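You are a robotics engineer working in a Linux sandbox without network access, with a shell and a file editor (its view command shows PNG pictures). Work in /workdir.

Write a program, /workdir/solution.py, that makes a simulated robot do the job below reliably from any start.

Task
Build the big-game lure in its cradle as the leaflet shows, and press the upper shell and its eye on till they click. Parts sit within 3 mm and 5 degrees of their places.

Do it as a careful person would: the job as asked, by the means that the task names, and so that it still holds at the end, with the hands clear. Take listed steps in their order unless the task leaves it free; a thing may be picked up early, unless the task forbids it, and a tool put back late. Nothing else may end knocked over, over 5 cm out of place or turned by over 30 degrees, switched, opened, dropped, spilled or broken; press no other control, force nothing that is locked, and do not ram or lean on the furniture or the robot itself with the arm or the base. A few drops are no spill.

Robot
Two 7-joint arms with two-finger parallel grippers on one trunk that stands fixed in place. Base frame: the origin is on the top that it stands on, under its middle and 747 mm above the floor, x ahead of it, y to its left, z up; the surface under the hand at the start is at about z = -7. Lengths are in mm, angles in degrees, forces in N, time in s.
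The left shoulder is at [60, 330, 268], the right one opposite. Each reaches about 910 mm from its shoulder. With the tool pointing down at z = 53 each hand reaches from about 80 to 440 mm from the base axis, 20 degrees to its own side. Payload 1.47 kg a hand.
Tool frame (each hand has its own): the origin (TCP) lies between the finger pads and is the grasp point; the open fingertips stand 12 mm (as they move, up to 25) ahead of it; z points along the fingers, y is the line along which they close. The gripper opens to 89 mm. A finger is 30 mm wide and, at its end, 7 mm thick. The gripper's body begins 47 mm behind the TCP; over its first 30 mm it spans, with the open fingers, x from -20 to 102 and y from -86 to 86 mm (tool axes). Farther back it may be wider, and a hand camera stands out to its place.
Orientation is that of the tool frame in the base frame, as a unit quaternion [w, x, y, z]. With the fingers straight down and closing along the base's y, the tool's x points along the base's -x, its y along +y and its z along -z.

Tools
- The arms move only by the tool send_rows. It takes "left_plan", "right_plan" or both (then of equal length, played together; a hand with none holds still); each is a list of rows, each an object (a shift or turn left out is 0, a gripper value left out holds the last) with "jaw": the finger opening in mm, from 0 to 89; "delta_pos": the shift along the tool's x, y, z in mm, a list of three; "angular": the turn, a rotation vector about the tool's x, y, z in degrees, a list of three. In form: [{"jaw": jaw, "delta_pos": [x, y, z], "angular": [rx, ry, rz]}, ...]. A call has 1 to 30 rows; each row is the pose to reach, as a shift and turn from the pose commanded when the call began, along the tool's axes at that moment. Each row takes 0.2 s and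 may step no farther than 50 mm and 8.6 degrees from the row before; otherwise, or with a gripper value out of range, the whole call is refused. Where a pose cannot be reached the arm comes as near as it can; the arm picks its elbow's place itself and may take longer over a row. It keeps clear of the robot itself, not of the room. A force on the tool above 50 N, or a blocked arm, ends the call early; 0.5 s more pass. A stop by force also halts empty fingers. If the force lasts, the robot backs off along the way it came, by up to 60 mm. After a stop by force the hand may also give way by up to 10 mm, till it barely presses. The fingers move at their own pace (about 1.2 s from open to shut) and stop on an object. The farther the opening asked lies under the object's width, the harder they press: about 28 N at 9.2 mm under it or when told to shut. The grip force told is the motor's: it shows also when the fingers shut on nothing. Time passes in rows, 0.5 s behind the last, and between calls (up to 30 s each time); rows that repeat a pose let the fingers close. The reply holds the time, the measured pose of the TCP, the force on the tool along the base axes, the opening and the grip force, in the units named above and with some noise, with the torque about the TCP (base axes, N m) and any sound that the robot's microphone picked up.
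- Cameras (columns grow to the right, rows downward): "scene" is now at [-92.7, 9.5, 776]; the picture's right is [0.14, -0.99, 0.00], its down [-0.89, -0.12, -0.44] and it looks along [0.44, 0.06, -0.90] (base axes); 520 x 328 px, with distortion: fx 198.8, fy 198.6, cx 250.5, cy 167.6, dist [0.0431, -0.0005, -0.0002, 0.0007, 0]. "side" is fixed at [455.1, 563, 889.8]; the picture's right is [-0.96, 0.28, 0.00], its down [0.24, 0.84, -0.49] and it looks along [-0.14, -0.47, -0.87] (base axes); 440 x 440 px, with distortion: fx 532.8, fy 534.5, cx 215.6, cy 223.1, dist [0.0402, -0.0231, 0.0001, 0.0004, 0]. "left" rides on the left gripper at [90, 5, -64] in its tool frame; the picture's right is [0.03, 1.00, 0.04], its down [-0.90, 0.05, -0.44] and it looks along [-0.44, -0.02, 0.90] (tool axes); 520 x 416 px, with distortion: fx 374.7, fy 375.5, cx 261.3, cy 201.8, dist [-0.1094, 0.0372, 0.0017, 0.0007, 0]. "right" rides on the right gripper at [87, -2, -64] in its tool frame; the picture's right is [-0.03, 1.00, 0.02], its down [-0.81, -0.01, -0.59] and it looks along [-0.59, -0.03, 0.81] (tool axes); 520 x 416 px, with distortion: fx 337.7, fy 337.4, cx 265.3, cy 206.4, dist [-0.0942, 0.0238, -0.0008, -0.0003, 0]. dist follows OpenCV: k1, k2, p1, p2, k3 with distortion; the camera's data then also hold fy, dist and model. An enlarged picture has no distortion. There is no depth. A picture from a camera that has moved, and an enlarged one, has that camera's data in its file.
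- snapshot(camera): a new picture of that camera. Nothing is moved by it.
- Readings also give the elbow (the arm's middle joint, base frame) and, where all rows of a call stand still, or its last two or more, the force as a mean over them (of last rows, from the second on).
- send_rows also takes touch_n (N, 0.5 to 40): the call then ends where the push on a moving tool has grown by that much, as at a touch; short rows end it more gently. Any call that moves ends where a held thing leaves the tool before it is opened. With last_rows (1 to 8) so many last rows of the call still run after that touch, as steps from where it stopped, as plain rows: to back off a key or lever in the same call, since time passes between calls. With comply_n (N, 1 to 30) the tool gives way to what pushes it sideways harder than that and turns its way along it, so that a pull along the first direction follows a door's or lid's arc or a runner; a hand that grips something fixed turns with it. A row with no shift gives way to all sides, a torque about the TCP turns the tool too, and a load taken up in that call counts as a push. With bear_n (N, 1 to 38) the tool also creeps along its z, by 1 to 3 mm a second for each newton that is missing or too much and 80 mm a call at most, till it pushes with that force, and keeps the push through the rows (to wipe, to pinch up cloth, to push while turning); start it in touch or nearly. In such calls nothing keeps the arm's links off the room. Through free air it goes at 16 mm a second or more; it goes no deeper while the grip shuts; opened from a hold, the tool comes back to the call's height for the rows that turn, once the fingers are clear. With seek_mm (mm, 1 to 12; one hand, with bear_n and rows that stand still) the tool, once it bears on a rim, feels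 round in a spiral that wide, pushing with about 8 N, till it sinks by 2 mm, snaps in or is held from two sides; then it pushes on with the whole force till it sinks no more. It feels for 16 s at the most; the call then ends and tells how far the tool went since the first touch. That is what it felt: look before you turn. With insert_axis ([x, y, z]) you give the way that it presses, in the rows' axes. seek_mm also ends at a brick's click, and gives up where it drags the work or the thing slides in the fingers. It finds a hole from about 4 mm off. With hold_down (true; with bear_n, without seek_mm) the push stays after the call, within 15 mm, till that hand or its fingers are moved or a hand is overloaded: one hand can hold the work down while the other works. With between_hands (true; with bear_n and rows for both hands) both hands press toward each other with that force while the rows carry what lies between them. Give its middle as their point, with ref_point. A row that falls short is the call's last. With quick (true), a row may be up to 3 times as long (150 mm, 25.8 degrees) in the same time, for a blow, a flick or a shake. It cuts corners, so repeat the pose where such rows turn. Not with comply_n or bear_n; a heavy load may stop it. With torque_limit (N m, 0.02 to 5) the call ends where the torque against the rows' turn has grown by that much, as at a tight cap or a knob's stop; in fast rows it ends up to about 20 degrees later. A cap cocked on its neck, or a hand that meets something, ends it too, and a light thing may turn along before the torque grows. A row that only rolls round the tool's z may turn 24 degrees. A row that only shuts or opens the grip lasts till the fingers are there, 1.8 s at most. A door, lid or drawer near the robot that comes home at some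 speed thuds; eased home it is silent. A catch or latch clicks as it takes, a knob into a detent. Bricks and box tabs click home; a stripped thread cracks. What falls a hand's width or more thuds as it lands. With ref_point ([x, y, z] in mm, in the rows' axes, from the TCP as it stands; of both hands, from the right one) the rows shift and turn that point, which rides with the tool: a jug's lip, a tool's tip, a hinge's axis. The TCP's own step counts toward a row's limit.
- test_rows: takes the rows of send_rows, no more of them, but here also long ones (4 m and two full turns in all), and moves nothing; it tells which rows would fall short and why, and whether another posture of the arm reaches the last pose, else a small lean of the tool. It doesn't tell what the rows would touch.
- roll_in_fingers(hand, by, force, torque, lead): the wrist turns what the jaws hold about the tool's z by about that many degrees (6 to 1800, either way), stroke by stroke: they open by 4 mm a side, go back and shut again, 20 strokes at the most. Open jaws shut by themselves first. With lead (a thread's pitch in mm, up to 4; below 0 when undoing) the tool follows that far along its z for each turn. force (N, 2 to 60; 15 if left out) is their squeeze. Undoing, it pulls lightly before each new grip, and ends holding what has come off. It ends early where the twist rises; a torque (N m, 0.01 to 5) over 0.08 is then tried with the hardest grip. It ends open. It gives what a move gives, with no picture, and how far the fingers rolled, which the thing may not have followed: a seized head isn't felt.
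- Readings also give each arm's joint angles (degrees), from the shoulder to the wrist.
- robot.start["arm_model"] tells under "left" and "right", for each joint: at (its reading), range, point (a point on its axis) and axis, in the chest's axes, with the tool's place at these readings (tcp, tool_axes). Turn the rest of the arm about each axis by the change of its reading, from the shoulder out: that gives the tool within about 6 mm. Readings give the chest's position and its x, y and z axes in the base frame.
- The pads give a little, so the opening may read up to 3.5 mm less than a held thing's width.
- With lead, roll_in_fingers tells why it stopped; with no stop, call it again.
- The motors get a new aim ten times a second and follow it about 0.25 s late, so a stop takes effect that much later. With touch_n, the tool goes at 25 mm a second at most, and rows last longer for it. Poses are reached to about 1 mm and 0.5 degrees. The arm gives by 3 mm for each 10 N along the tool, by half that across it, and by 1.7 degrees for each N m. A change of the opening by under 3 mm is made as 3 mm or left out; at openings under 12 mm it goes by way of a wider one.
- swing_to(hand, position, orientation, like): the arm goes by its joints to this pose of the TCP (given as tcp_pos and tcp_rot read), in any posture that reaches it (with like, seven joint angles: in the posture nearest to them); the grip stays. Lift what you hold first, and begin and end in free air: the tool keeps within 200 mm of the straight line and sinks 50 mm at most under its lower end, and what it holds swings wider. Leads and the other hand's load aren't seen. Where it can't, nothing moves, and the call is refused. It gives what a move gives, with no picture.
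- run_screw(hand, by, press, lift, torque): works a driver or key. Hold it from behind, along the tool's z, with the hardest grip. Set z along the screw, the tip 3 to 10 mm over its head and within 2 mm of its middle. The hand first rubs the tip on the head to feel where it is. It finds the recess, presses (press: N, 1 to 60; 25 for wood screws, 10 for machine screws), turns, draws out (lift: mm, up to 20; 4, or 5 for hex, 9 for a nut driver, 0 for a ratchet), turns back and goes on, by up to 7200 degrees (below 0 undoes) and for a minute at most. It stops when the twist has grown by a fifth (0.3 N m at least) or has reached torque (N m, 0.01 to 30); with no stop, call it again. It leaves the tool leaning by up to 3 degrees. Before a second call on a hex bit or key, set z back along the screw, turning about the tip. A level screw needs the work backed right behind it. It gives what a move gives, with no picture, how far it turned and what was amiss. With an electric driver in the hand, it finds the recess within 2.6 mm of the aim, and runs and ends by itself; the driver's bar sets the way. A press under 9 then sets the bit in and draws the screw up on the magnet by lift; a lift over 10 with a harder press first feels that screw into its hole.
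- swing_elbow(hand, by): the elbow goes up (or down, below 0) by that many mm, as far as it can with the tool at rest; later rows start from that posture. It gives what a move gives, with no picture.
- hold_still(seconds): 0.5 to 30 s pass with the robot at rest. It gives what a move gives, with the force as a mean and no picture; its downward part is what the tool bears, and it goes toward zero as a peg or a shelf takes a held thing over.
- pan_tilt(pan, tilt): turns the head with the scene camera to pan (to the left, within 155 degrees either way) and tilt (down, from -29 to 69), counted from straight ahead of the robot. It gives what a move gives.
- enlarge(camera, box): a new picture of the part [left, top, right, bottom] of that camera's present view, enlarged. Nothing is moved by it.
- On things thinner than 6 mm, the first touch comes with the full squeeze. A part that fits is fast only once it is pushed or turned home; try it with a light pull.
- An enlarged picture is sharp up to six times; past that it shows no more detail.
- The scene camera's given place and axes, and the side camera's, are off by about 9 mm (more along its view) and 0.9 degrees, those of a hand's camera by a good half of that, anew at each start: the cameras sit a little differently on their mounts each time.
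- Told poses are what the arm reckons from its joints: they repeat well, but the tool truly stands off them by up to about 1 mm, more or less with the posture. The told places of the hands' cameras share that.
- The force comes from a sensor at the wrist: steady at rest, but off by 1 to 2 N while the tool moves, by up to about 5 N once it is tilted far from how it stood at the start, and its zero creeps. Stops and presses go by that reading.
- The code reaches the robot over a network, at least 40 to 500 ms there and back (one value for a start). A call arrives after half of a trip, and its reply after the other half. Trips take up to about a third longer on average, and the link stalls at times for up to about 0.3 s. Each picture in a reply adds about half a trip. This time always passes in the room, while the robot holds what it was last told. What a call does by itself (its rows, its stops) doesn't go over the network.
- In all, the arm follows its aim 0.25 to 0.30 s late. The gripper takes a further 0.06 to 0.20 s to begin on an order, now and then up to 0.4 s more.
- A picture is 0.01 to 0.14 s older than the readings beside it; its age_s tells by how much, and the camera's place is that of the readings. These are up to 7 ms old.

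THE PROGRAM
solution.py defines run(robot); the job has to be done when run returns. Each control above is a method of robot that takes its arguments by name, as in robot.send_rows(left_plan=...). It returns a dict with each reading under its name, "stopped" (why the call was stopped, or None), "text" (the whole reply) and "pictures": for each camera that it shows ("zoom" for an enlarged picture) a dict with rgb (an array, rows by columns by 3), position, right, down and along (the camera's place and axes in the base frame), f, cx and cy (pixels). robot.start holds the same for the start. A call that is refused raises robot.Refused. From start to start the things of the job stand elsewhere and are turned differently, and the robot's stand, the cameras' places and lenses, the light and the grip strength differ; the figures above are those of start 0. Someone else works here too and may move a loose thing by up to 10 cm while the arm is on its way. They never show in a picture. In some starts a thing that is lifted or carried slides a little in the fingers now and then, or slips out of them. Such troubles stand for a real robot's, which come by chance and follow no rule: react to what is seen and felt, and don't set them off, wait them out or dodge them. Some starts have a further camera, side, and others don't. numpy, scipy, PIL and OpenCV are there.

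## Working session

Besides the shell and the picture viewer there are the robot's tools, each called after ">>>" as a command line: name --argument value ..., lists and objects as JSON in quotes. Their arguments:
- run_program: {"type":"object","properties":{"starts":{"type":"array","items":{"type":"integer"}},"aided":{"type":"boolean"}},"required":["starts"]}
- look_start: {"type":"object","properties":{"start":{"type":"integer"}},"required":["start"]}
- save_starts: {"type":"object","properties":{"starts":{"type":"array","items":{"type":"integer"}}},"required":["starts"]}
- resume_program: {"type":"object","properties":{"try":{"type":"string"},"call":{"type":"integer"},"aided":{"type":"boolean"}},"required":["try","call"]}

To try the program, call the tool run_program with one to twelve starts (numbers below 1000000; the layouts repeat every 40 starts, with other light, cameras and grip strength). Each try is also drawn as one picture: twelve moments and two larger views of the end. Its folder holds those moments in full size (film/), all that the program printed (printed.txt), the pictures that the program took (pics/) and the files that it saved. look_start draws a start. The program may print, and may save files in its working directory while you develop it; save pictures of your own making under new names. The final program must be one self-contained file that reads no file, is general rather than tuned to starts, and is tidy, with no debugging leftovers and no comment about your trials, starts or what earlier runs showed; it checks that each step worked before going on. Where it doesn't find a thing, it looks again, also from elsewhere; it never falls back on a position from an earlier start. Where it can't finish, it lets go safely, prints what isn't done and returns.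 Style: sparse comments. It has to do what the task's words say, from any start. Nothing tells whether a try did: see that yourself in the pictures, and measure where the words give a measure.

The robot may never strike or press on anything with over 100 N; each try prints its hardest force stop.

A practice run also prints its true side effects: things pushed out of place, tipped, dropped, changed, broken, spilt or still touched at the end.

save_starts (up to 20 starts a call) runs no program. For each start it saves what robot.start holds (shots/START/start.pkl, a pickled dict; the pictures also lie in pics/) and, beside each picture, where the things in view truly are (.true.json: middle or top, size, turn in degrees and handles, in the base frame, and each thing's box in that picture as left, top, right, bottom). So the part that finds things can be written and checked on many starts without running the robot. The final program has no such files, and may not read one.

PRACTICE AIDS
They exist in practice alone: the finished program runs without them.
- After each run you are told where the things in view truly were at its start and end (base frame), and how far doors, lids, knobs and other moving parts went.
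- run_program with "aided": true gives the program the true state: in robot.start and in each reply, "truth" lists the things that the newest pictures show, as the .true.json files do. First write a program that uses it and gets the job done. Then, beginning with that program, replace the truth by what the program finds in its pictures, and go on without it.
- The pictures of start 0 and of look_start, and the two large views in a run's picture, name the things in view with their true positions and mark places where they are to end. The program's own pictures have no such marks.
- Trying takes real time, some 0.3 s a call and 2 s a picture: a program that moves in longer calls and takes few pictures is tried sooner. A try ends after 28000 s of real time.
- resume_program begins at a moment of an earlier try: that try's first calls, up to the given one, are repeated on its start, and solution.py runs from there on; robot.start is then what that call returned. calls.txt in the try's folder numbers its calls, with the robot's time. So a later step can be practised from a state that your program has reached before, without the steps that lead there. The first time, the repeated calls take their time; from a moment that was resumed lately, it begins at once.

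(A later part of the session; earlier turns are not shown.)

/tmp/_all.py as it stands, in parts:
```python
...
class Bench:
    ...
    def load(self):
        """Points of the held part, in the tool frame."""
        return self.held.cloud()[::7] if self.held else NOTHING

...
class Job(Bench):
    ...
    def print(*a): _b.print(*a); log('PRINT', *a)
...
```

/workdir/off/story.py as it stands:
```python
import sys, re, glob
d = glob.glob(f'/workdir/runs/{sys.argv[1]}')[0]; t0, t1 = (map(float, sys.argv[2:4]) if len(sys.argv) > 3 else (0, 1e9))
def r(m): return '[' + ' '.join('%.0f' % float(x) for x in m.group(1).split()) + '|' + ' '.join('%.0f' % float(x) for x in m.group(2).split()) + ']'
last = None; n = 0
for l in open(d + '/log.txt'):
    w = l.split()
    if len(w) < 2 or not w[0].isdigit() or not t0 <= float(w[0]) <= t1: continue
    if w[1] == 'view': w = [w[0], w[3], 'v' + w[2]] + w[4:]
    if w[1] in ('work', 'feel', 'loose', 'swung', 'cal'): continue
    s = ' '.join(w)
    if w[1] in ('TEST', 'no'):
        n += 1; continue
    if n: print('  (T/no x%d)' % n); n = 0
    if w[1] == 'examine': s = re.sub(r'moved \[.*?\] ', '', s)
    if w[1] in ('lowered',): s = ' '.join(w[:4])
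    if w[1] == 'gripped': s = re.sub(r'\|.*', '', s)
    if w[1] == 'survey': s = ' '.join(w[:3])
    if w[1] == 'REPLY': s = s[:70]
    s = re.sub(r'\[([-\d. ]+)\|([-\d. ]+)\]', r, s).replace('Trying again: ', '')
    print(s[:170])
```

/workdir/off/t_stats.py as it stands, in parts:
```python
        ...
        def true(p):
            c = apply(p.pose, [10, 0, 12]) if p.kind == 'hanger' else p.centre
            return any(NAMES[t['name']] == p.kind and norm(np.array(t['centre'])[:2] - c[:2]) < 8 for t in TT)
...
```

```bash
cd /workdir && cat src/d_1room.py src/d_2grips.py; cat src/dev.py src/x1.py
```

```text
# ---------------------------------------------------------------- the room

class Room:
    """The leaflet and the walls, and ways for the hands that keep off them."""
    FRONT = np.array([-0.89, 0, 0.45])
    STAND = Solid(np.r_[grid((-3, 195), (-230, 230), [0]), grid([132], (-230, 230), [270])])

    def __init__(self, view, table):
        self.leaflet = self.find_leaflet(view, table)
        self.walls = self.find_walls(view, table)

    @staticmethod
    def find_leaflet(view, table):
        """Pose of the middle of the leaflet's lower edge, with x pointing behind it."""
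        edges = []
        xs, ys = np.arange(-130, 130, 4.0), np.arange(-560, 480, 10.0)
        for yaw in range(-34, 35, 2):
            frame = shift(500, 0, table) @ turn(z=yaw)
            paper = view.colours(apply(frame, grid(xs, ys, [0])))[:, [0, 2]].min(1).reshape(len(xs), len(ys)).clip(0)
            rise = np.clip(np.log((paper[2:] + 10) / (paper[:-2] + 10)), 0, 0.6)
            score = cv2.blur(rise, (45, 1), borderType=cv2.BORDER_CONSTANT)
            i, j = np.unravel_index(cv2.blur(score, (5, 1)).argmax(), score.shape)
            edges.append((score[i, j], frame @ shift(xs[i + 1], ys[j])))
        return max(edges, key=lambda entry: entry[0])[1]

    @staticmethod
    def find_walls(view, table):
        """Planes that face out along the far and the left edge of the mat, with a margin for the camera's error."""
        flat, points = view.plan(np.array([300, 0, table]), 1000, 6.0)
        hue = (flat[..., 1].clip(0) + 5) / (flat[..., 0].clip(0) + 5) * view.frames(points)
        mat = grown(grown(hue > np.percentile(hue[120:-120, 120:-120], 85) / 1.14, -4), 4)
        corners = cv2.boxPoints(cv2.minAreaRect(points[mat][:, :2].astype(np.float32)))
        normals = unit(corners - np.roll(corners, 1, axis=0))
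        normals = normals[normals.argmax(0)]
        return np.c_[normals, np.zeros(2), 25 - (corners @ normals.T).max(0)]

    def measure_wall(self, view, table):
        """Corrects the left wall by a hand camera's view, if that shows the edge of the mat."""
        normal, offsets = self.walls[1, :3], np.arange(-40, 90, 2.0)
        feet = np.outer(np.arange(-100, 700, 10), np.cross(normal, UP)) - self.walls[1, 3] * normal + table * UP
        points = feet[:, None] + offsets[:, None] * normal
        rgb = view.sample(view.project(points)).clip(0) + 5
        seen = view.shows(points.reshape(-1, 3), grow=8).reshape(points.shape[:2])
        hue = np.where(seen, rgb[..., 1] / rgb[..., 0], np.nan)
        edges = offsets[:-5][(hue[:, :-5] > 1.12 * hue[:, 5:]).sum(0) > 10]
        log('wall', self.walls[1], edges)
        if len(edges):
            self.walls[1, 3] += 14 - edges[-1]

    def leaflet_gap(self, pose, load=NOTHING):
        points = apply(inv(self.leaflet) @ pose, np.r_[HAND_CORNERS, load])
        return np.max([points @ self.FRONT, points[:, 2] - 265, np.abs(points[:, 1]) - 225], axis=0).min()

    def wall_gap(self, tool, points, axes):
        """How far the hand and the joints' housings stay from the walls."""
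        halves = axes[3:] * np.array([[45], [0], [25], [0]])
        beyond = [(corners @ self.walls[:, :3].T + self.walls[:, 3]).max()
                  for corners in (np.r_[points[3:] - halves, points[3:] + halves], apply(tool, HAND_CORNERS))]
        return -max(beyond[0] + 55, beyond[1] + 10)

    def is_roomy(self, arm):
        """Whether the walls are beyond the reach of the arm's elbow."""
        return (self.walls @ np.r_[arm.shoulder, 1]).max() < -430

    def cost(self, arm, pose, load=NOTHING):
        """About 0 for an easy pose; from about 20 on it is likely out of reach or too near the leaflet or a wall."""
        joints = arm.posture(pose)
        tool, points, axes = arm.chain(joints)
        span, (twist, bend, roll) = norm(points[5] - arm.shoulder), np.abs(joints[4:])
        excess = [(175 - span) / 18, (span - 590) / 12, (25 - bend) / 8, (bend - 115) / 10, (roll - 150) / 6,
                  (twist - 100) / 20, (abs(joints[0]) - 150) / 6, norm((tool - pose)[:3, 3]) / 8,
                  (25 - arm.column_gap(tool, points, axes)) / 5, (40 - self.wall_gap(tool, points, axes)) / 4,
                  (22 - self.leaflet_gap(pose, load)) / 4]
        return float((np.maximum(excess, 0) ** 2).sum() + (roll / 250) ** 2)

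    def clears(self, arm, postures, load, floor):
        """Whether the arm keeps off the walls, the leaflet and the floor, or at least comes no nearer than it is."""
        chains = [arm.chain(joints) for joints in postures]
        gaps = np.array([(self.wall_gap(*chain) - 18, self.leaflet_gap(chain[0], load) - 18, lowest(chain[0], load) - floor)
                         for chain in chains])
        allowed = np.minimum(np.minimum(gaps[0], gaps[-1] * [0, 1, 1]) - 3, 0)
        return (gaps >= allowed).all()

    def route(self, arm, start, goal, load=NOTHING):
        """Poses from start to goal that keep the wrist in its range and clear of the arm's column and the leaflet."""
        yaws = [tool_yaw(pose) for pose in (start, goal)]
        tilts = [rotvec(inv(facing_down(yaw)) @ pose) for yaw, pose in zip(yaws, (start, goal))]
        first, last = arm.posture(start), arm.posture(goal)
        spin = (last[0] - last[6]) - (first[0] - first[6])
        if start is arm.pose and abs(arm.joints[6] - first[6]) > 270:
            spin += 360 * np.sign(arm.joints[6] - first[6])
        spin += wrap(yaws[1] - yaws[0] - spin)
        floor = min(lowest(start, load), lowest(goal, load))
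        radius = min(max(norm((pose[:3, 3] - arm.shoulder)[:2]) for pose in (start, goal)) + abs(spin), 250)
        count = int(np.clip(max(norm((goal - start)[:3, 3]) / 60, abs(spin) / 30), 1, 9))
        poses = []
        for share in np.arange(1, count) / count:
            spot = start[:3, 3] + share * (goal - start)[:3, 3]
            out = (spot - arm.shoulder) * [1, 1, 0]
            pose = shift(*(spot + unit(out) * max(0, radius - norm(out))))
            pose = pose @ facing_down(yaws[0] + share * spin) @ turn(*(tilts[0] + share * (tilts[1] - tilts[0])))
            pose = shift(z=max(0, floor - lowest(pose, load))) @ pose
            outward = (shift(*(unit(out) * more)) @ pose for more in range(0, 150, 15))
            pose = next((pose for pose in outward if arm.column_gap(*arm.chain(arm.posture(pose))) > 40), pose)
            poses.append(shift(*(self.leaflet[:3, :3] @ self.FRONT * max(0, 30 - self.leaflet_gap(pose, load)))) @ pose)
        return poses + [goal]


# ---------------------------------------------------------------- grips

# for a part that goes to a free spot first, release and rest are its poses there as it is let go and afterwards
Grip = namedtuple("Grip", "cost tool width release rest", defaults=(None, None))
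Plan = namedtuple("Plan", "cost arm part grip tool goal")


def grip_width(kind, scale):
    widths = {"lower shell": 55.5, "upper shell": 55.5, "lip": 2.76, "eye": 14.4}
    return scale * (widths.get(kind) or 2 * CYLINDERS[kind][0])


def pinch(x, z, yaw, lean, offset, width):
    """Tool pose in a part's frame, with the fingers' lowest corner at height z and their tips offset from x."""
    corner = 15.5 * abs(np.sin(np.radians(lean)))
    return shift(x, 0, z + corner) @ turn(z=yaw) @ shift(offset) @ facing_down(0, lean) @ shift(z=-tip_reach(width))


def edge_rise(lean, offset):
    """How far above their lowest corner the ends of fingers that pinch so pass the part's middle."""
    return max(0, 15.5 * abs(np.sin(np.radians(lean))) - offset * np.tan(np.radians(lean)))


def upright_grips(kind, scale):
    """Ways to hold a part so that it can be set into its place."""
    leans, offsets, width = (0, -10, 10, -20, 20, -30, 30, 45), [0], grip_width(kind, scale)
    if "shell" in kind:
        heights = (-11, -8, -5.5) if kind == "lower shell" else (1.5, 3.5, 5.5)
        spots = [(abs(x - 15) / 12 + k, x * scale, z, yaw)
                 for x in (15, 0, 30, -15, -30) for k, z in enumerate(heights) for yaw in (0, 180)]
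        leans = (0, -10, 10, -20, 20, 30, 42)
    elif kind == "lip":
        spots = [(abs(x - 28) / 8 + (yaw == 0), x * scale, 2.5, yaw) for x in (22, 28, 36, 44) for yaw in (0, 180)]
    else:
        yaws = range(-180, 180, 15) if kind == "hanger" else [0]
        spots = [(abs(yaw) / 180 + (abs(yaw) > 95), 0, 0.5 if kind == "eye" else 2 - SHELL_FLOOR * scale, yaw) for yaw in yaws]
        offsets = (0, -6, 6, -11, 11)
    grips = []
    for (cost, x, z, yaw), lean, offset in product(spots, leans, offsets):
        if kind == "lower shell":
            z = max(z - edge_rise(lean, offset), 1.5 - SHELL_HEIGHT * scale)
        if len(offsets) == 1 or edge_rise(lean, offset) < 3 and abs(offset) < 14 * np.cos(np.radians(lean)):
            cost += max(lean / 10, -lean / 7) + abs(offset) / 8
            grips.append(Grip(cost, pinch(x, z, yaw, lean, offset, width), width))
    return grips


def righting_grips(part, scale):
    """Ways to hold a fallen part so that it can be turned by a quarter, or so far that it tips on by itself."""
    width = grip_width(part.kind, scale)
    # a foot is a frame in the part: now the ground is depth along its x, afterwards it is the plane z = 0
    feet, depth, stance = [np.eye(4)], width / 2, np.eye(4)
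    # the fingers' slant from the foot's z, their height above the ground now and afterwards, the tilt at release
    ways = [(slant, 1, 1.5, 0) for slant in (35, 40, 45)] + [(80, 1, 15 * scale, 11), (90, 1, 15 * scale, 14)]
    if part.kind == "hanger":
        feet, ways[1:3] = [turn(z=90), turn(z=-90)], [(40, 1, 0.5, 0), (45, 1, -0.7, 0)]
    elif part.kind == "lip":
        feet = [shift(25.07 * scale, 0, -16.7 * scale) @ turn(z=yaw) for yaw in (90, -90)]
        depth, width, stance = 2 * scale, 55.45 * scale, turn(y=-7)
        ways = [(slant, -0.2, 2, 0) for slant in (30, 35, 40, 45)]
    elif part.kind == "eye" and part.pose[2, 2] < -0.7:
        feet, depth = [shift(depth, 0, 3.7 * scale) @ turn(y=-90)], 3.7 * scale
        ways = [(90, 1.5, 1.5, 1), (90, 1.5, 1.5, 7), (82, 0.7, 1.5, 1), (82, 0.7, 1.5, 8)]
    elif part.kind == "eye":
        ways = [(90, 3, 0, 20), (90, 3.5, -1.5, 40), (100, 3.5, -1.5, 45), (110, 3.5, -1.5, 50)]
    else:
        ways += [(30, 1, 1.5, 0), (52, 1, 1.5, 10), (60, 1, 1.5, 8), (70, 1, 1.5, 8)]
    grips = []
    for foot, (slant, now, afterwards, tilt) in product(feet, ways):
        tips = depth - now - 15.5 * abs(np.cos(np.radians(slant)))
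        tool = pinch(tips, afterwards, *((180, -slant) if slant < 55 else (0, slant)), 0, width)
        rest = inv(foot) @ nudged(np.eye(4), np.r_[0, 0, 0, rotvec(stance)], foot[:3, 3])
        drop = 0 if tilt else max(0, 1.5 - afterwards)
        release = shift(depth, 0, drop) @ turn(y=tilt) @ shift(-depth) @ rest
        grips.append(Grip(tilt / 8 + drop / 2, foot @ tool, width, release, rest))
    return grips


def shifting_grips(part):
    """Ways to hold a part that is hard to get at, just to move it to a free spot as it lies."""
    up = likenesses(part)[0][2, :3]
    rest = max([turn(x=90 * k) for k in range(4)] + [turn(y=90), turn(y=-90)], key=lambda pose: pose[2, :3] @ up)
    corners = apply(rest, np.concatenate([solid.corners for solid in part.shape.solids]))
    size = np.ptp(corners, axis=0)
    rest = shift(*-(corners.min(0) + size * [0.5, 0.5, 0])) @ rest
    depth, ends, grips = max(size[2] / 8, size[2] - 23), [(rest, rest)], []
    if part.kind == "lip" and abs(rest[2, 0]) > 0.7:
        ends = [tuple(shift(0, side * size[2] / 2, z) @ turn(x=side * tilt) @ rest for z, tilt in ((1, 50), (2.6, 90)))
                for side in (-1, 1)]
    for yaw, lean, offset, shallow in product((0, 180, 90, -90), (0, -20, 20, 40), (0, -7, 7, -12, 12, -20, 20),
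                                              range(1 + (part.kind in CYLINDERS))):
        width, length = size[:2] if yaw % 180 else size[1::-1]
        if part.kind in ROUND and abs(up[2]) > 0.7 and yaw % 180:
            continue
        overhang = 8 * (part.kind in CYLINDERS and length > 1.5 * width and abs(up[2]) < 0.7)
        z = depth + shallow * size[2] / 4
        if (width > 10 and z + edge_rise(lean, offset) < depth + min(0.3 * size[2], 8)
                and abs(offset) < 14 * np.cos(np.radians(lean)) + overhang):
            cost = 15 + abs(lean) / 10 + abs(offset) / 8 + (yaw % 180 > 0) + 5 * shallow + 4 * (abs(offset) > 14)
            grips += [Grip(cost, inv(rest) @ pinch(0, z, yaw, lean, offset, width), width, *end) for end in ends]
    return [grip for grip in grips if hand_gap(grip.tool, grip.width, part.shape.wire[:, :3]) > 2]


def grips_for(part, scale):
    if part.shape.large:
        return upright_grips(part.kind, scale)
    on_edge = part.kind == "lip" and abs(part.pose[2, 1]) < 0.75
    return ((upright_grips(part.kind, scale) if on_edge or not part.lying else righting_grips(part, scale))
            + shifting_grips(part))


def likenesses(part):
    """Poses of the part that are as good as its own."""
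    if abs(part.pose[2, 2]) > 0.7:
        return round_about(part.pose) if part.kind in ROUND else [part.pose]
    pose = part.pose @ turn(z=heading(-part.pose[2])) if part.kind in ROUND else part.pose
    if part.kind == "eye":
        return [pose]
    return [pose, nudged(pose, np.r_[0, 0, 0, 180 * pose[:3, 0]], part.centre)]

import pickle as _pk, time as _time, builtins as _b, os as _os, zlib as _z
np.set_printoptions(suppress=True, precision=2, linewidth=200)
DUMP, SEEN, _T = [], [], [0.0]
OFFLINE = 'OFFLINE' in globals()
_LOG = None if OFFLINE else open('log.txt', 'w')
import warnings; warnings.filterwarnings('ignore', 'Gimbal')
def P(pose): return '[%.2f %.2f %.2f|%.1f %.1f %.1f]' % (*pose[:3, 3], *Rotation.from_matrix(pose[:3, :3]).as_euler('xyz', degrees=True))
def log(*a, when=True, reply=None, seen=None, view=None, **kw):
    if reply is not None:
        _T[0] = reply['t']
        extra = {k: v for k, v in reply.items() if v is not None and not k.startswith(('left', 'right', 'chest', 'head')) and not k.startswith(('stops so', 'stopped in', 'hardest')) and k not in ('t', 'text', 'pictures', 'truth', 'arm_model')}
        if 'as much as was asked' in str(extra.get('stopped')): extra = {k: v for k, v in extra.items() if not k.startswith('stopped')}
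        if not extra: return
        a = ('REPLY', extra)
    if seen is not None:
        if seen[0]: seen[0].merit, seen[0].contrast, seen[0].colour = seen[1], seen[2:], np.ones(3); SEEN.append(seen[0])
        return
    if view is not None:
        if OFFLINE: return
        DUMP.append(dict(tag=a[0], t=_T[0], jpg=cv2.imencode('.jpg', np.clip(view.rgb[..., ::-1] + 0.5, 0, 255).astype(np.uint8), [1, 97, cv2.IMWRITE_JPEG_SAMPLING_FACTOR, cv2.IMWRITE_JPEG_SAMPLING_FACTOR_444])[1],
                     state={k: v for k, v in view.__dict__.items() if k not in ('rgb', 'blockers')}, blockers=[(s.corners, p) for s, p in view.blockers],
                     **{k: [(p.kind, p.pose) for p in v] if k == 'parts' else v for k, v in kw.items()}))
        a = ('  view', len(DUMP) - 1) + a
    if when:
        _b.print('%.0f' % _T[0], *[P(x) if getattr(x, 'shape', 0) == (4, 4) else '%.2f' % x if isinstance(x, (float, np.floating)) else x for x in a], file=_LOG, flush=True)
def T(robot, name): return [t for t in robot.start['truth'] if name in t['name']]
if not OFFLINE:
    _run = run
    def print(*a): _b.print(*a); log('PRINT', *a)
    CALLS = []
    class _Rec:
        def __init__(s, r): s._r, s._last = r, r.start
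        def __getattr__(s, n):
            f = getattr(s._r, n)
            if n not in ('send_rows', 'swing_to', 'swing_elbow', 'test_rows'): return f
            def g(**k):
                c = dict(name=n, args=k, before={a: b for a, b in s._last.items() if a.startswith(('left', 'right', 't')) and a not in ('text', 'truth')}); CALLS.append(c)
                try: r = f(**k)
                except s._r.Refused as e: c['refused'] = str(e); raise
                c['after'] = {a: b for a, b in r.items() if a not in ('pictures', 'truth')}
                if n != 'test_rows': s._last = r
                return r
            return g
    def run(robot):
        try: _run(_Rec(robot))
        finally: _pk.dump(DUMP, open('dump.pkl', 'wb')); _pk.dump((robot.start['arm_model'], robot.start['chest position'], CALLS), open('calls.pkl', 'wb'))

DROPS = {'weight': 1, 'rattle': 1, 'hanger': 1, 'lip': 1, 'eye': 1}
_take, _from, _n = Job.take, {}, {}
def take(self, plan):
    _take(self, plan)
    kind = plan.part.kind
    if plan.grip.rest is not None or not DROPS.get(kind): return
    DROPS[kind] -= 1
    arm = self.arm; rng = np.random.default_rng(int(abs(arm.pose[0, 3]) * 100))
    c0 = _from.setdefault(kind, arm.pose[:3, 3].copy()); step = next(step for step in STEPS if step not in self.built)
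    way = (self.in_place(step).centre - c0) * [1, 1, 0]; f = max(0, rng.uniform(-0.3, 1)); yaw = tool_yaw(arm.pose)
    if f:
        spot = (c0 + f * way) * [1, 1, 0]; tilt = inv(facing_down(yaw)) @ shift(*-arm.pose[:3, 3]) @ arm.pose @ turn(y=rng.uniform(-6, 6))
        poses = [self.raised(shift(*spot) @ facing_down(yaw + y) @ tilt, self.load()) for y in range(-180, 180, 30)]
        with suppress(Trouble): self.move(*cheapest_first((self.room.cost(arm, p, self.load()), p) for p in poses)[:3])
    self.held = None
    arm.send([shift(*(unit(way) * 6 * k * (f > 0))) @ arm.aim for k in range(1, 5)], arm.opening + 20)
    self.last_seen[kind] = arm.pose[:3, 3]
    raise Trouble('DROP %s f%.1f' % (kind, f))
Job.take = take
```

```bash
cd /workdir && python3 off/story.py 023_start185 | cut -c1-220 | head -70
```

```text
0 room [426 -264 -5|0 0 -6] [ 0.99 -0.12 0. -669.38 0.12 0.99 0. -470.88] [-649.12 -136.08]
21 room [422 -303 -5|0 0 -6] [ 0.99 -0.12 0. -668.83 0.12 0.99 0. -471.37] [-648.98 -136.55]
27 wall [ 0.12 0.99 0. -471.37] [24. 26. 28. 30. 32. 34.]
27 scene v0 0.88
81 calibrated [1 2 -6|-0 0 0] [263 -246 12|0 0 -97] 1.07 0.24
89 survey v1
121 survey v2
  (T/no x1)
177 swing refused
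  (T/no x2)
177 swing refused
  (T/no x2)
177 swing refused
  (T/no x2)
177 swing refused
  (T/no x2)
177 swing refused
  (T/no x2)
177 swing refused
  (T/no x2)
177 swing refused
  (T/no x2)
177 swing refused
  (T/no x2)
177 swing refused
  (T/no x2)
177 swing refused
  (T/no x2)
177 swing refused
  (T/no x1)
199 calibrated [4 -1 4|-0 0 -0] [262 -245 13|0 0 -97] 1.07 0.50
207 survey v3
207 plan lower shell left 0.04 tool [337 47 28|180 -0 -84] grip [16 0 10|180 0 0] put [260 -261 41|-180 0 -97]
222 examine v4 lower shell 0.90 [335 64 18|-0 -0 -84] foot 8.42
228 examine v5 lower shell 0.89 [336 63 18|-0 0 -84] foot 8.25
228 plan lower shell left 0.05 tool [337 47 28|180 0 -84] grip [16 0 10|180 0 0] put [260 -261 41|-180 0 -97]
239 gripped 59.50 59.33 from 75.33 off [0.39 -0.12 -0.13
246 held lower 0.77 [ 0.03 -0.16 0.06] [ 0.12 -0.14 -0.08] y -0.16
258 lowered True -0.66
265 CHECK v7 lower shell 0.92 1.00 [0.57 0.54 0.24]
  (T/no x2)
272 plan weight at -50 mm right 1.37 tool [270 -422 34|180 -0 -19] grip [0 0 42|180 0 0] put [262 -190 59|180 0 33]
275 examine v8 weight 0.90 [270 -423 -9|0 -0 6] foot -0.02
280 examine v9 weight 0.84 [270 -422 -9|0 -0 6] foot -0.32
280 plan weight at -50 mm right 1.72 tool [270 -423 33|-180 0 -14] grip [0 0 42|180 0 0] put [262 -190 58|180 0 33]
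290 gripped 14.00 13.90 from 29.90 off [0.01 -0.26 -0.00
298 PRINT DROP weight f0.2.
305 survey v10
305 plan weight at -50 mm right 3.55 tool [205 -480 42|180 -10 60] grip [-4 0 44|180 -10 0] put [260 -187 60|180 -10 -47]
335 examine v11 weight 0.98 [209 -476 -1|0 0 5] foot 8.08
341 examine v12 weight 0.95 [209 -476 -1|0 0 9] foot 8.01
341 plan weight at -50 mm right 3.45 tool [207 -480 43|-180 -10 59] grip [-4 0 44|180 -10 0] put [260 -187 60|180 -10 -47]
352 gripped 14.00 13.90 from 29.90 off [0.32 0.01 -0.41
354 swing refused
360 held weigh 0.87 [ 0.4 -0.07 0.43] [-0.11 0.19 -0.05] y -0.07
365 held weigh 0.92 [-0.01 0.04 -0.01] [-0.13 0.24 -0.01] y -0.03
370 lowered True -0.07
374 CHECK v16 weight at -50 mm 0.87 1.00 [0.23 0.19 0.34]
374 plan weight at -26 mm right 34.11 tool [321 -501 17|180 -1 166] grip [-23 0 14|180 -90 0] put [220 -121 43|180 0 -7]
394 examine v17 weight 0.93 [336 -504 -2|-90 0 76] foot -0.15
398 examine v18 weight 0.89 [336 -504 -3|-90 0 76] foot -0.99
398 plan weight at -26 mm right 29.72 tool [322 -500 17|180 0 166] grip [-20 0 14|180 -90 0] put [220 -121 40|180 0 -7]
426 gripped 13.60 13.89 from 29.89 off [0.09 0.19 -0.08
435 held weigh 0.97 [-0.08 -0.05 -0.15] [ 0.04 -0.1 -0.04] y -0.05
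443 lowered True -1.25
447 plan weight at -26 mm right 9.21 tool [204 -118 43|180 -45 -7] grip [-23 -0 30|180 45 180] put [212 -362 43|180 45 -7]
451 examine v19 weight 0.96 [207 -119 19|169 90 161] foot 21.13
  (T/no x1)
457 examine v20 weight 0.96 [207 -119 19|118 90 111] foot 20.93
457 plan weight at -26 mm right 10.66 tool [205 -119 42|180 -45 -7] grip [-23 -0 30|180 45 180] put [212 -362 43|180 45 -7]
```

```bash
cd /workdir && grep -n "PRINT" runs/023_start179/log.txt | cut -c1-160; echo; grep -n "PRINT" runs/023_start202/log.txt | cut -c1-160; echo;  grep -n "PRINT" runs/023_start215/log.txt | cut -c1-160
```

```text
39:250 PRINT Trying again: DROP weight f0.0.
90:442 PRINT Trying again: DROP rattle f0.0.
122:556 PRINT Trying again: DROP hanger f1.0.
179:739 PRINT Trying again: DROP lip f0.1.
192:814 PRINT Trying again: the part slipped out of the fingers.
275:972 PRINT Trying again: the lip does not go in.
300:1114 PRINT Trying again: the lip is not where it was.
321:1218 PRINT Trying again: the part slipped out of the fingers.
378:1633 PRINT Giving up: no lip is to be seen.
379:1643 PRINT Not done: lip, upper shell, eye.

27:303 PRINT Trying again: DROP weight f0.2.
73:535 PRINT Trying again: the fingers missed the rattle.
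81:590 PRINT Trying again: DROP rattle f0.6.
113:729 PRINT Trying again: DROP hanger f0.6.
180:1066 PRINT Trying again: DROP lip f0.7.
251:1260 PRINT Trying again: the lip does not go in.
290:1410 PRINT Trying again: the lip does not go in.
353:1711 PRINT Trying again: DROP eye f0.0.
402:1789 PRINT Trying again: there is no way to take the eye.
439:1842 PRINT Trying again: the left arm finds no place to look from.
468:1921 PRINT Trying again: the eye is not where it was.
497:2029 PRINT The lure is built.

28:283 PRINT Trying again: DROP weight f0.1.
82:503 PRINT Trying again: DROP rattle f0.6.
90:558 PRINT Trying again: the fingers missed the rattle.
130:733 PRINT Trying again: DROP hanger f0.0.
153:838 PRINT Trying again: the part slipped out of the fingers.
161:897 PRINT Trying again: the fingers met something above the hanger.
222:1179 PRINT Trying again: there is no way to take the hanger.
245:1316 PRINT Trying again: the fingers missed the hanger.
316:1647 PRINT Trying again: the part slipped out of the fingers.
324:1702 PRINT Trying again: DROP lip f0.9.
343:1821 PRINT Trying again: the part slipped out of the fingers.
389:1983 PRINT Trying again: DROP eye f0.5.
428:2132 PRINT The lure is built.
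```

```bash
cd /workdir && python3 off/story.py 023_start185 457 900 | cut -c1-200 | grep -v "T/no\|swing refused" | head -50; grep " loose " runs/023_start185/log.txt | tail -2 | cut -c1-400
```

```text
457 examine v20 weight 0.96 [207 -119 19|118 90 111] foot 20.93
457 plan weight at -26 mm right 10.66 tool [205 -119 42|180 -45 -7] grip [-23 -0 30|180 45 180] put [212 -362 43|180 45 -7]
467 gripped 13.60 13.90 from 29.90 off [-0.19 -0.14 -0.26
474 held weigh 0.77 [0.14 0.11 0.09] [-0.28 0.06 0.38] y 0.11
484 lowered True -0.99
488 plan weight at -26 mm right 5.91 tool [188 -358 59|180 20 -17] grip [-2 0 46|180 20 0] put [254 -217 61|180 20 33]
493 examine v21 weight 0.95 [190 -359 12|0 -0 168] foot 21.07
497 examine v22 weight 0.94 [190 -359 12|-0 -0 174] foot 21.15
497 plan weight at -26 mm right 5.97 tool [187 -358 58|-180 20 -16] grip [-2 0 46|180 20 0] put [254 -217 61|180 20 33]
508 gripped 14.00 13.90 from 29.90 off [-0.23 0.39 -0.36
513 held weigh 0.87 [ 0.25 -0.19 0.21] [ 0.38 -0.54 -0.13] y -0.19
517 held weigh 0.94 [ 0.05 0.06 -0.07] [-0.09 0.14 0.03] y -0.13
523 lowered True -0.15
526 CHECK v26 weight at -26 mm 0.95 1.00 [0.02 0.02 0.32]
526 plan cost 89.99
540 examine v27 weight 0.73 [248 -395 -4|-80 19 110] foot -1.46
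546 examine v28 weight 0.75 [247 -396 -3|-90 1 100] foot -0.56
546 plan weight at -2 mm right 56.32 tool [236 -410 17|180 0 -80] grip [-20 12 14|90 0 90] put [329 -128 39|180 0 23]
565 examine v29 weight 0.83 [247 -396 -3|-90 1 100] foot -0.44
569 examine v30 weight 0.82 [247 -396 -2|-90 0 100] foot 0.08
569 plan cost 106.82
569 PRINT there is no way to take the weight.
577 survey v31
577 plan cost 106.21
612 examine v32 weight 0.84 [220 -401 -2|90 -0 100] foot -0.33
617 examine v33 weight 0.85 [220 -400 -2|90 -1 100] foot 0.03
617 plan cost 102.53
617 PRINT there is no way to take the weight.
627 survey v34
662 plan cost 77.60
668 examine v35 weight 0.88 [247 -396 -2|-90 1 100] foot -0.01
673 examine v36 weight 0.84 [247 -395 -2|-90 1 100] foot -0.34
673 plan cost 100.17
673 PRINT there is no way to take the weight.
683 survey v37
719 plan cost 81.07
726 examine v38 weight 0.82 [220 -400 -2|90 0 100] foot -0.45
730 examine v39 weight 0.81 [220 -400 -2|90 1 100] foot -0.17
730 plan cost 99.97
730 PRINT there is no way to take the weight.
740 survey v40
776 survey v41
805 examine v42 weight 0.87 [247 -396 -2|-90 20 100] foot -0.42
810 examine v43 weight 0.87 [247 -396 -2|-90 20 100] foot -0.20
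810 plan cost 97.71
810 PRINT there is no way to take the weight.
821 survey v44
858 plan cost 84.28
863 examine v45 weight 0.80 [248 -395 -3|-84 -29 101] foot -0.75
868 examine v46 weight 0.83 [247 -395 -2|-90 -27 100] foot -0.34
1090 loose [('rat', 307, -444, 13), ('han', 233, -519, 11), ('lip', 277, -582, 15), ('rat', 224, -452, 16), ('han', 197, -616, 11), ('han', 129, -548, 10), ('weiL', 232, -398, -4), ('eye', 138, -602, 7), ('upp', 243, 97, 10)]
1148 loose [('rat', 307, -444, 13), ('han', 129, -548, 10), ('han', 233, -519, 11), ('lip', 277, -582, 15), ('han', 196, -616, 10), ('rat', 224, -452, 17), ('weiL', 232, -398, -3), ('eye', 138, -602, 7), ('upp', 243, 97, 10)]
```

```bash
cd /workdir && python3 off/story.py 023_start179 690 1300 | cut -c1-200 | grep -v "T/no\|swing refused" | head -70
```

```text
692 gripped 10.30 10.36 from 26.36 off [0.09 -0.62 0.03
698 held hange 0.89 [-0.08 0.08 -0.04] [-0.1 0.37 -0.08] y 0.08
702 held hange 0.90 [-0.08 0.01 -0.02] [ 0.03 -0.3 0.21] y 0.09
706 lowered True 2.13
710 lowered True -0.47
713 CHECK v67 hanger at -91 mm 0.77 0.60 [0.1 0.43 0.33]
713 plan lip right 1.70 tool [357 -524 45|179 -4 107] grip [31 -0 29|180 -10 180] put [332 -156 59|180 -10 170]
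717 examine v68 lip 0.78 [351 -494 15|1 -7 -72] foot 6.88
720 examine v69 lip 0.66 [351 -494 16|-0 -7 -72] foot 8.03
720 plan lip right 1.82 tool [360 -520 48|-180 -3 108] grip [31 -0 29|180 -10 180] put [332 -156 59|180 -10 170]
731 gripped 2.70 2.60 from 18.60 off [-0.10 0.08 -0.22
739 PRINT DROP lip f0.1.
742 survey v70
762 survey v71
782 examine v72 lip 0.84 [393 -509 -0|-87 -11 162] foot 1.94
787 examine v73 lip 0.74 [392 -509 -2|-86 -13 161] foot 0.24
787 plan lip right 10.18 tool [372 -513 28|-163 -40 60] grip [24 -25 13|180 45 -90] put [226 -303 42|-170 45 -13]
791 examine v74 lip 0.82 [393 -509 0|-86 -11 162] foot 2.06
794 examine v75 lip 0.71 [392 -509 -1|-85 -12 161] foot 0.49
794 plan lip right 9.04 tool [372 -514 29|-164 -39 61] grip [24 -25 13|180 45 -90] put [226 -303 42|-170 45 -13]
808 gripped 50.50 52.23 from 68.23 off [-0.45 -0.21 0.13
814 REPLY {'stopped': 'stopped in row 15 (right hand): the held thing 
814 PRINT the part slipped out of the fingers.
818 survey v76
818 plan lip right 19.15 tool [225 -353 24|178 -45 93] grip [24 25 13|180 45 90] put [141 -201 42|170 45 93]
831 examine v77 lip 0.76 [199 -340 -4|-90 -1 1] foot -0.76
834 examine v78 lip 0.76 [200 -340 -4|-90 -1 1] foot -0.69
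834 plan lip right 17.93 tool [224 -353 22|180 -45 91] grip [24 25 13|180 45 90] put [141 -201 42|170 45 93]
848 gripped 50.50 52.23 from 68.23 off [-0.45 0.70 0.14
855 held lip 0.68 [0.2 0.56 0.19] [ 0.23 0.06 -0.12] y 0.52
863 lowered True -0.43
867 plan lip right 8.28 tool [152 -224 62|180 23 10] grip [33 0 31|180 30 0] put [334 -157 61|180 30 -10]
869 examine v79 lip 0.73 [124 -229 27|0 -6 9] foot 19.04
873 examine v80 lip 0.72 [124 -229 26|0 -6 8] foot 18.36
873 plan lip right 8.38 tool [153 -225 61|-180 24 9] grip [33 0 31|180 30 0] put [334 -157 61|180 30 -10]
883 gripped 2.70 2.60 from 18.60 off [0.23 0.25 -0.22
888 held lip 0.77 [0.63 0.15 0.49] [-0.12 -0.35 -0.04] y 0.15
892 held lip 0.78 [0.07 0.05 0.06] [ 0. 0.03 -0.11] y 0.19
895 lowered True 15.89
908 held lip 0.77 [-0.64 -0.03 -0.53] [0.04 0.02 0.06] y 0.16
911 held lip 0.74 [-0.94 0.04 -0.77] [ 0.07 -0.01 0.02] y 0.20
914 lowered True 16.03
931 lowered True 5.53
953 held lip 0.71 [-0.62 0. -0.53] [-0.08 -0.12 -0.07] y 0.20
957 held lip 0.86 [-3.94 0.19 2.76] [ 0.29 -24.1 -0.13] y 0.40
960 lowered True 17.18
972 PRINT the lip does not go in.
990 survey v87
1000 survey v88
1012 survey v89
1023 survey v90
1037 survey v91
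1047 survey v92
1055 survey v93
1066 survey v94
1084 survey v95
1084 plan lip right 1.65 tool [155 -554 49|178 -3 158] grip [31 -0 29|180 -10 180] put [334 -157 59|180 -10 170]
1108 examine v96 lip 0.64 [181 -518 45|-7 45 -122] foot 9.47
1114 examine v97 lip 0.33 [223 -575 5|72 -6 97] foot 4.31
1114 PRINT the lip is not where it was.
1128 survey v98
1128 plan lip right 36.06 tool [25 -527 22|180 24 -121] grip [24 -24 4|-0 70 90] put [269 -243 41|180 20 130]
1163 examine v99 lip 0.80 [3 -516 -3|-90 -1 -32] foot -0.75
1166 examine v100 lip 0.65 [4 -516 -2|-94 1 -32] foot -0.42
1166 plan lip right 32.72 tool [18 -540 22|-180 -45 58] grip [24 25 13|180 45 90] put [141 -201 42|170 45 93]
1180 examine v101 lip 0.79 [4 -517 -3|-90 -1 -32] foot -0.38
1180 plan lip right 50.00 tool [21 -527 24|180 20 -32] grip [20 -27 -0|-90 0 20] put [231 -269 43|180 20 40]
1189 examine v102 lip 0.79 [3 -516 -3|-90 -1 -32] foot -0.42
1189 plan lip right 34.91 tool [16 -540 22|180 -45 58] grip [24 25 13|180 45 90] put [141 -201 42|170 45 93]
1208 gripped 50.50 52.23 from 68.23 off [-0.33 0.62 0.28
```

```bash
cd /workdir && python3 off/multi.py 400 023_start185 28 30r 023_start179 82 84 86 2>&1 | tail -3; cat off/multi.py; sed -n 205,275p runs/023_start179/log.txt | cut -c1-170 | grep -v feel
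```

```text
exec(open('/workdir/off/lib.py').read())
ims = []; W = int(sys.argv[1]); cur = None
for a in sys.argv[2:]:
    if '_' in a: D = load(a + '/../' + a) if False else pickle.load(open(f'/workdir/runs/{a}/dump.pkl', 'rb')); cur = a.split('start')[1]; continue
    raw = a.endswith('r'); i = int(a.rstrip('r')); d = D[i]; v = undump(d); k = W / v.size[0]; im = cv2.resize(bgr(v.rgb), None, fx=k, fy=k, interpolation=cv2.INTER_AREA)
    if 'parts' in d and not raw:
        sh = make_shapes(d['scale']); kind, pose = d['parts'][0]; draw(im, v, sh[kind], pose, (255, 0, 0), k)
    H = int(W * 0.8); im = np.pad(im, ((0, max(0, H - im.shape[0])), (0, 2), (0, 0)))[:H, :W]; im = np.ascontiguousarray(im)
    cv2.putText(im, f"{cur}: {i} {d['tag']}", (4, 16), 0, 0.55, (0, 255, 255), 1); ims.append(im)
n = min(1600 // W, len(ims))
while len(ims) % n: ims.append(0 * ims[0])
cv2.imwrite('/workdir/v/show.png', np.vstack([np.hstack(ims[i:i + n]) for i in range(0, len(ims), n)]))
869   view 79 examine lip 0.73 [123.76 -229.35 26.72|0.0 -6.5 8.7] moved [-0.09 -0.85 -0.08] foot 19.04
873   view 80 examine lip 0.72 [124.03 -229.11 26.07|0.3 -6.4 8.4] moved [ 0.29  0.12 -0.68] foot 18.36
873 plan lip right 8.38 tool [152.97 -224.99 60.99|-179.7 23.6 8.6] grip [32.95 0.00 31.43|180.0 30.0 0.0] put [333.85 -156.66 61.45|180.0 30.0 -9.8]
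883 gripped 2.70 2.60 from 18.60 off [0.23 0.25 -0.22|0.1 -0.0 0.3] [0.  0.7 0.3]
888 held lip 0.77 [0.63 0.15 0.49] [-0.12 -0.35 -0.04] y 0.15
888   view 81 work 0.86 [0.18 -0.20 -0.44|-0.0 -0.1 -0.1]
892 held lip 0.78 [0.07 0.05 0.06] [ 0.    0.03 -0.11] y 0.19
892   view 82 work 0.72 [-0.20 -0.13 0.05|-0.0 -0.1 0.0]
895 lowered True 15.89 [-7.95 -0.59 -13.76|0.1 0.2 0.1] [-0.1  0.5  0.6]
908 held lip 0.77 [-0.64 -0.03 -0.53] [0.04 0.02 0.06] y 0.16
908   view 83 work 0.86 [1.33 -0.01 0.03|-0.0 -0.1 0.0]
911 held lip 0.74 [-0.94  0.04 -0.77] [ 0.07 -0.01  0.02] y 0.20
911   view 84 work 0.69 [0.03 -0.23 -0.16|-0.0 -0.1 -0.1]
914 lowered True 16.03 [-7.70 -0.43 -14.06|0.1 0.0 -0.0] [0.2 0.4 1. ]
931 lowered True 5.53 [-4.07 0.80 -4.04|0.1 -0.1 -0.0] [-0.4  0.2  0.9]
953 held lip 0.71 [-0.62  0.   -0.53] [-0.08 -0.12 -0.07] y 0.20
953   view 85 work 0.85 [-0.10 -0.88 0.28|-0.0 -0.0 -0.1]
957 held lip 0.86 [-3.94  0.19  2.76] [  0.29 -24.1   -0.13] y 0.40
957   view 86 work 0.69 [0.11 0.15 -0.29|-0.0 -0.1 -0.0]
960 lowered True 17.18 [3.24 -0.07 -17.56|0.0 -13.7 -0.4] [-0.2  0.   0.8]
972 PRINT Trying again: the lip does not go in.
```

View /workdir/v/show.png

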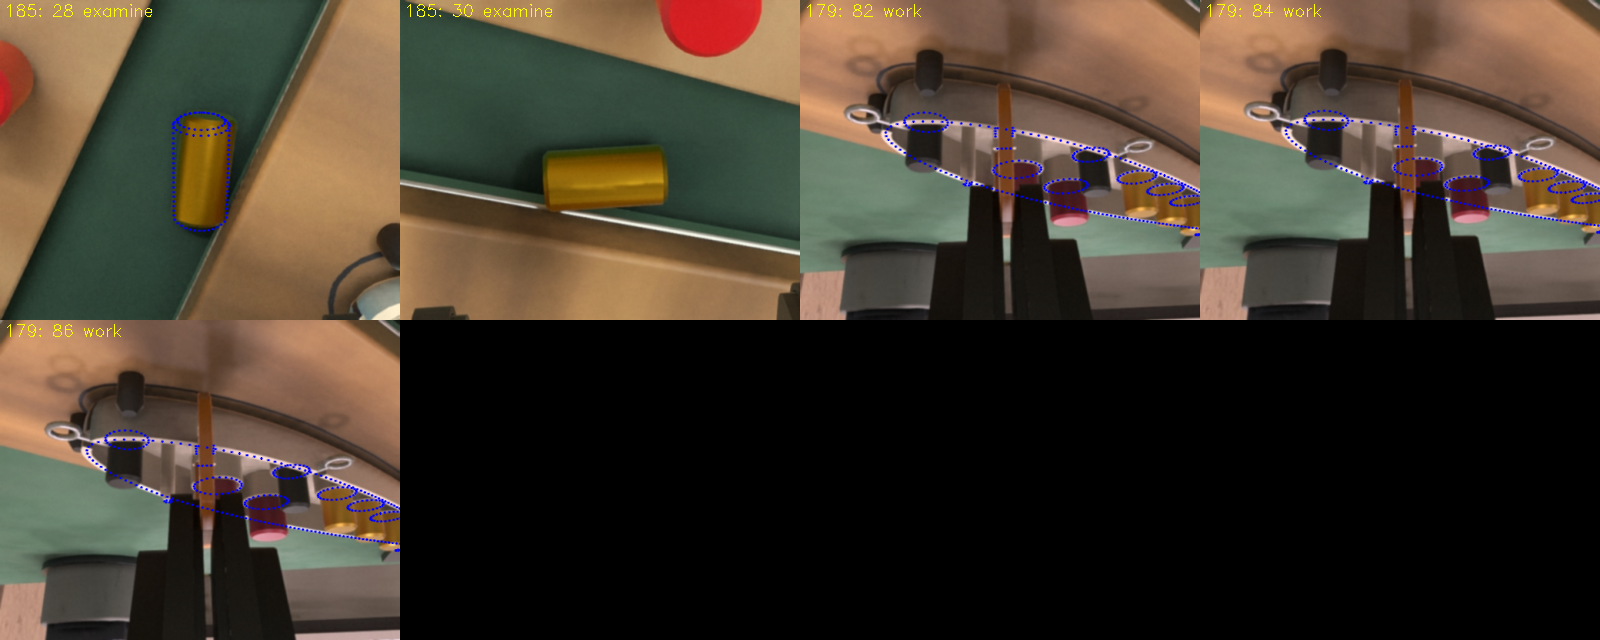

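```bash
cd /workdir && grep " loose " runs/023_start185/log.txt | head -4 | cut -c1-420; grep " loose " runs/019_start25/log.txt | head -2 | cut -c1-420; python3 - <<'E'
import json
for t in json.load(open('shots/25/pics/000_scene.true.json')) if isinstance(json.load(open('shots/25/pics/000_scene.true.json')), list) else json.load(open('shots/25/pics/000_scene.true.json'))['things']:
    print({k:v for k,v in t.items() if k!='box'})
E
ls runs/023_start185
```

```text
89 loose [('wei', 207, -476, 12), ('rat', 222, -452, 15), ('han', 129, -547, 11), ('eye', 135, -602, 6), ('han', 233, -519, 11), ('rat', 307, -444, 13), ('han', 195, -616, 9), ('lip', 277, -581, 15), ('wei', 269, -422, 4), ('weiL', 320, -500, -5)]
121 loose [('han', 198, -616, 11), ('rat', 224, -453, 15), ('han', 131, -548, 11), ('rat', 307, -445, 13), ('weiL', 322, -503, -7), ('eye', 139, -605, 7), ('han', 234, -519, 11), ('lip', 278, -582, 16), ('wei', 208, -477, 11), ('wei', 270, -423, 6)]
207 loose [('low', 335, 63, 9), ('upp', 243, 97, 10), ('han', 198, -616, 11), ('rat', 224, -453, 15), ('han', 131, -548, 11), ('rat', 307, -445, 13), ('weiL', 322, -503, -7), ('eye', 139, -605, 7), ('han', 234, -519, 11), ('lip', 278, -582, 16), ('wei', 208, -477, 11), ('wei', 270, -423, 6)]
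305 loose [('rat', 308, -444, 14), ('wei', 208, -476, 11), ('rat', 224, -452, 16), ('han', 233, -519, 11), ('han', 129, -548, 10), ('weiL', 321, -501, -6), ('lip', 277, -582, 14), ('weiL', 233, -398, -2), ('upp', 243, 97, 10), ('han', 198, -616, 11), ('eye', 139, -605, 7)]
85 loose [('wei', 207, -476, 11), ('rat', 222, -453, 14), ('han', 196, -617, 10), ('han', 129, -548, 11), ('eye', 136, -603, 7), ('han', 233, -520, 11), ('wei', 269, -423, 3), ('rat', 307, -445, 13), ('lip', 278, -582, 16), ('weiL', 321, -501, -4)]
119 loose [('rat', 308, -446, 13), ('weiL', 322, -502, -3), ('han', 131, -549, 11), ('han', 198, -618, 11), ('han', 234, -521, 11), ('eye', 138, -607, 6), ('rat', 224, -454, 16), ('wei', 208, -478, 10), ('lip', 278, -584, 14), ('wei', 270, -424, 4)]
{'name': 'lure cradle', 'centre': [254.0, -244.0, 8.0], 'size': [289.0, 134.0, 34.0], 'yaw': -97.0, 'tilt': 0, 'foot_top_z': [-9.0, 25.0]}
{'name': 'lower lure shell', 'centre': [336.0, 63.0, 13.0], 'size': [225.0, 60.0, 27.0], 'yaw': -84.0, 'tilt': 0, 'foot_top_z': [-1.0, 26.0]}
{'name': 'brass weight', 'centre': [322.0, -500.0, -2.0], 'size': [14.0, 14.0, 28.0], 'yaw': 76.0, 'tilt': 90, 'foot_top_z': [-11.0, 6.0]}
{'name': 'brass weight', 'centre': [270.0, -423.0, 5.0], 'size': [14.0, 14.0, 28.0], 'yaw': -110.0, 'tilt': 0, 'foot_top_z': [-9.0, 19.0]}
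{'name': 'brass weight', 'centre': [210.0, -476.0, 13.0], 'size': [14.0, 14.0, 28.0], 'yaw': -82.0, 'tilt': 0, 'foot_top_z': [-1.0, 27.0]}
{'name': 'lure rattle', 'centre': [308.0, -444.0, 13.0], 'size': [17.0, 17.0, 28.0], 'yaw': 71.0, 'tilt': 0, 'foot_top_z': [-1.0, 27.0]}
{'name': 'lure rattle', 'centre': [224.0, -452.0, 16.0], 'size': [17.0, 17.0, 28.0], 'yaw': 108.0, 'tilt': 0, 'foot_top_z': [2.0, 30.0]}
{'name': 'hook hanger', 'centre': [207.0, -622.0, 12.0], 'size': [34.0, 12.0, 25.0], 'yaw': -43.0, 'tilt': 0, 'foot_top_z': [-1.0, 25.0]}
{'name': 'hook hanger', 'centre': [229.0, -509.0, 12.0], 'size': [34.0, 12.0, 25.0], 'yaw': 119.0, 'tilt': 0, 'foot_top_z': [-1.0, 25.0]}
{'name': 'hook hanger', 'centre': [133.0, -535.0, 12.0], 'size': [34.0, 12.0, 25.0], 'yaw': 84.0, 'tilt': 0, 'foot_top_z': [-1.0, 25.0]}
{'name': 'diving lip', 'centre': [279.0, -581.0, 17.0], 'size': [59.0, 6.0, 36.0], 'yaw': -110.0, 'tilt': 7, 'foot_top_z': [-4.0, 39.0]}
{'name': 'upper lure shell', 'centre': [243.0, 96.0, 10.0], 'size': [225.0, 60.0, 22.0], 'yaw': -101.0, 'tilt': 0, 'foot_top_z': [-1.0, 22.0]}
{'name': 'lure eye', 'centre': [142.0, -601.0, 11.0], 'size': [15.0, 15.0, 8.0], 'yaw': -100.0, 'tilt': 0, 'foot_top_z': [7.0, 15.0]}
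{'name': 'folded orange t-shirt', 'centre': [-23.0, -767.0, 22.0], 'size': [189.0, 229.0, 21.0], 'yaw': -96.0, 'tilt': 0, 'foot_top_z': [12.0, 32.0]}
{'name': 'folded orange t-shirt', 'centre': [-13.0, -764.0, 1.0], 'size': [189.0, 229.0, 21.0], 'yaw': -98.0, 'tilt': 0, 'foot_top_z': [-12.0, 13.0]}
{'name': 'orange t-shirt', 'centre': [249.0, -812.0, 23.0], 'corners': [[142.0, -870.0, -6.0], [186.0, -906.0, -6.0], [371.0, -778.0, -1.0], [304.0, -719.0, -8.0]], 'top_z': 102.0, 'own_corners': [[244.0, -891.0, -8.0], [244.0, -818.0, -8.0], [353.0, -774.0, -8.0], [166.0, -857.0, -8.0]], 'lies_open': 0.21, 'neck': [281.0, -731.0, -4.0]}
calls.pkl
calls.txt
dump.pkl
film
film.png
log.txt
pics
printed.txt
solution.py
```

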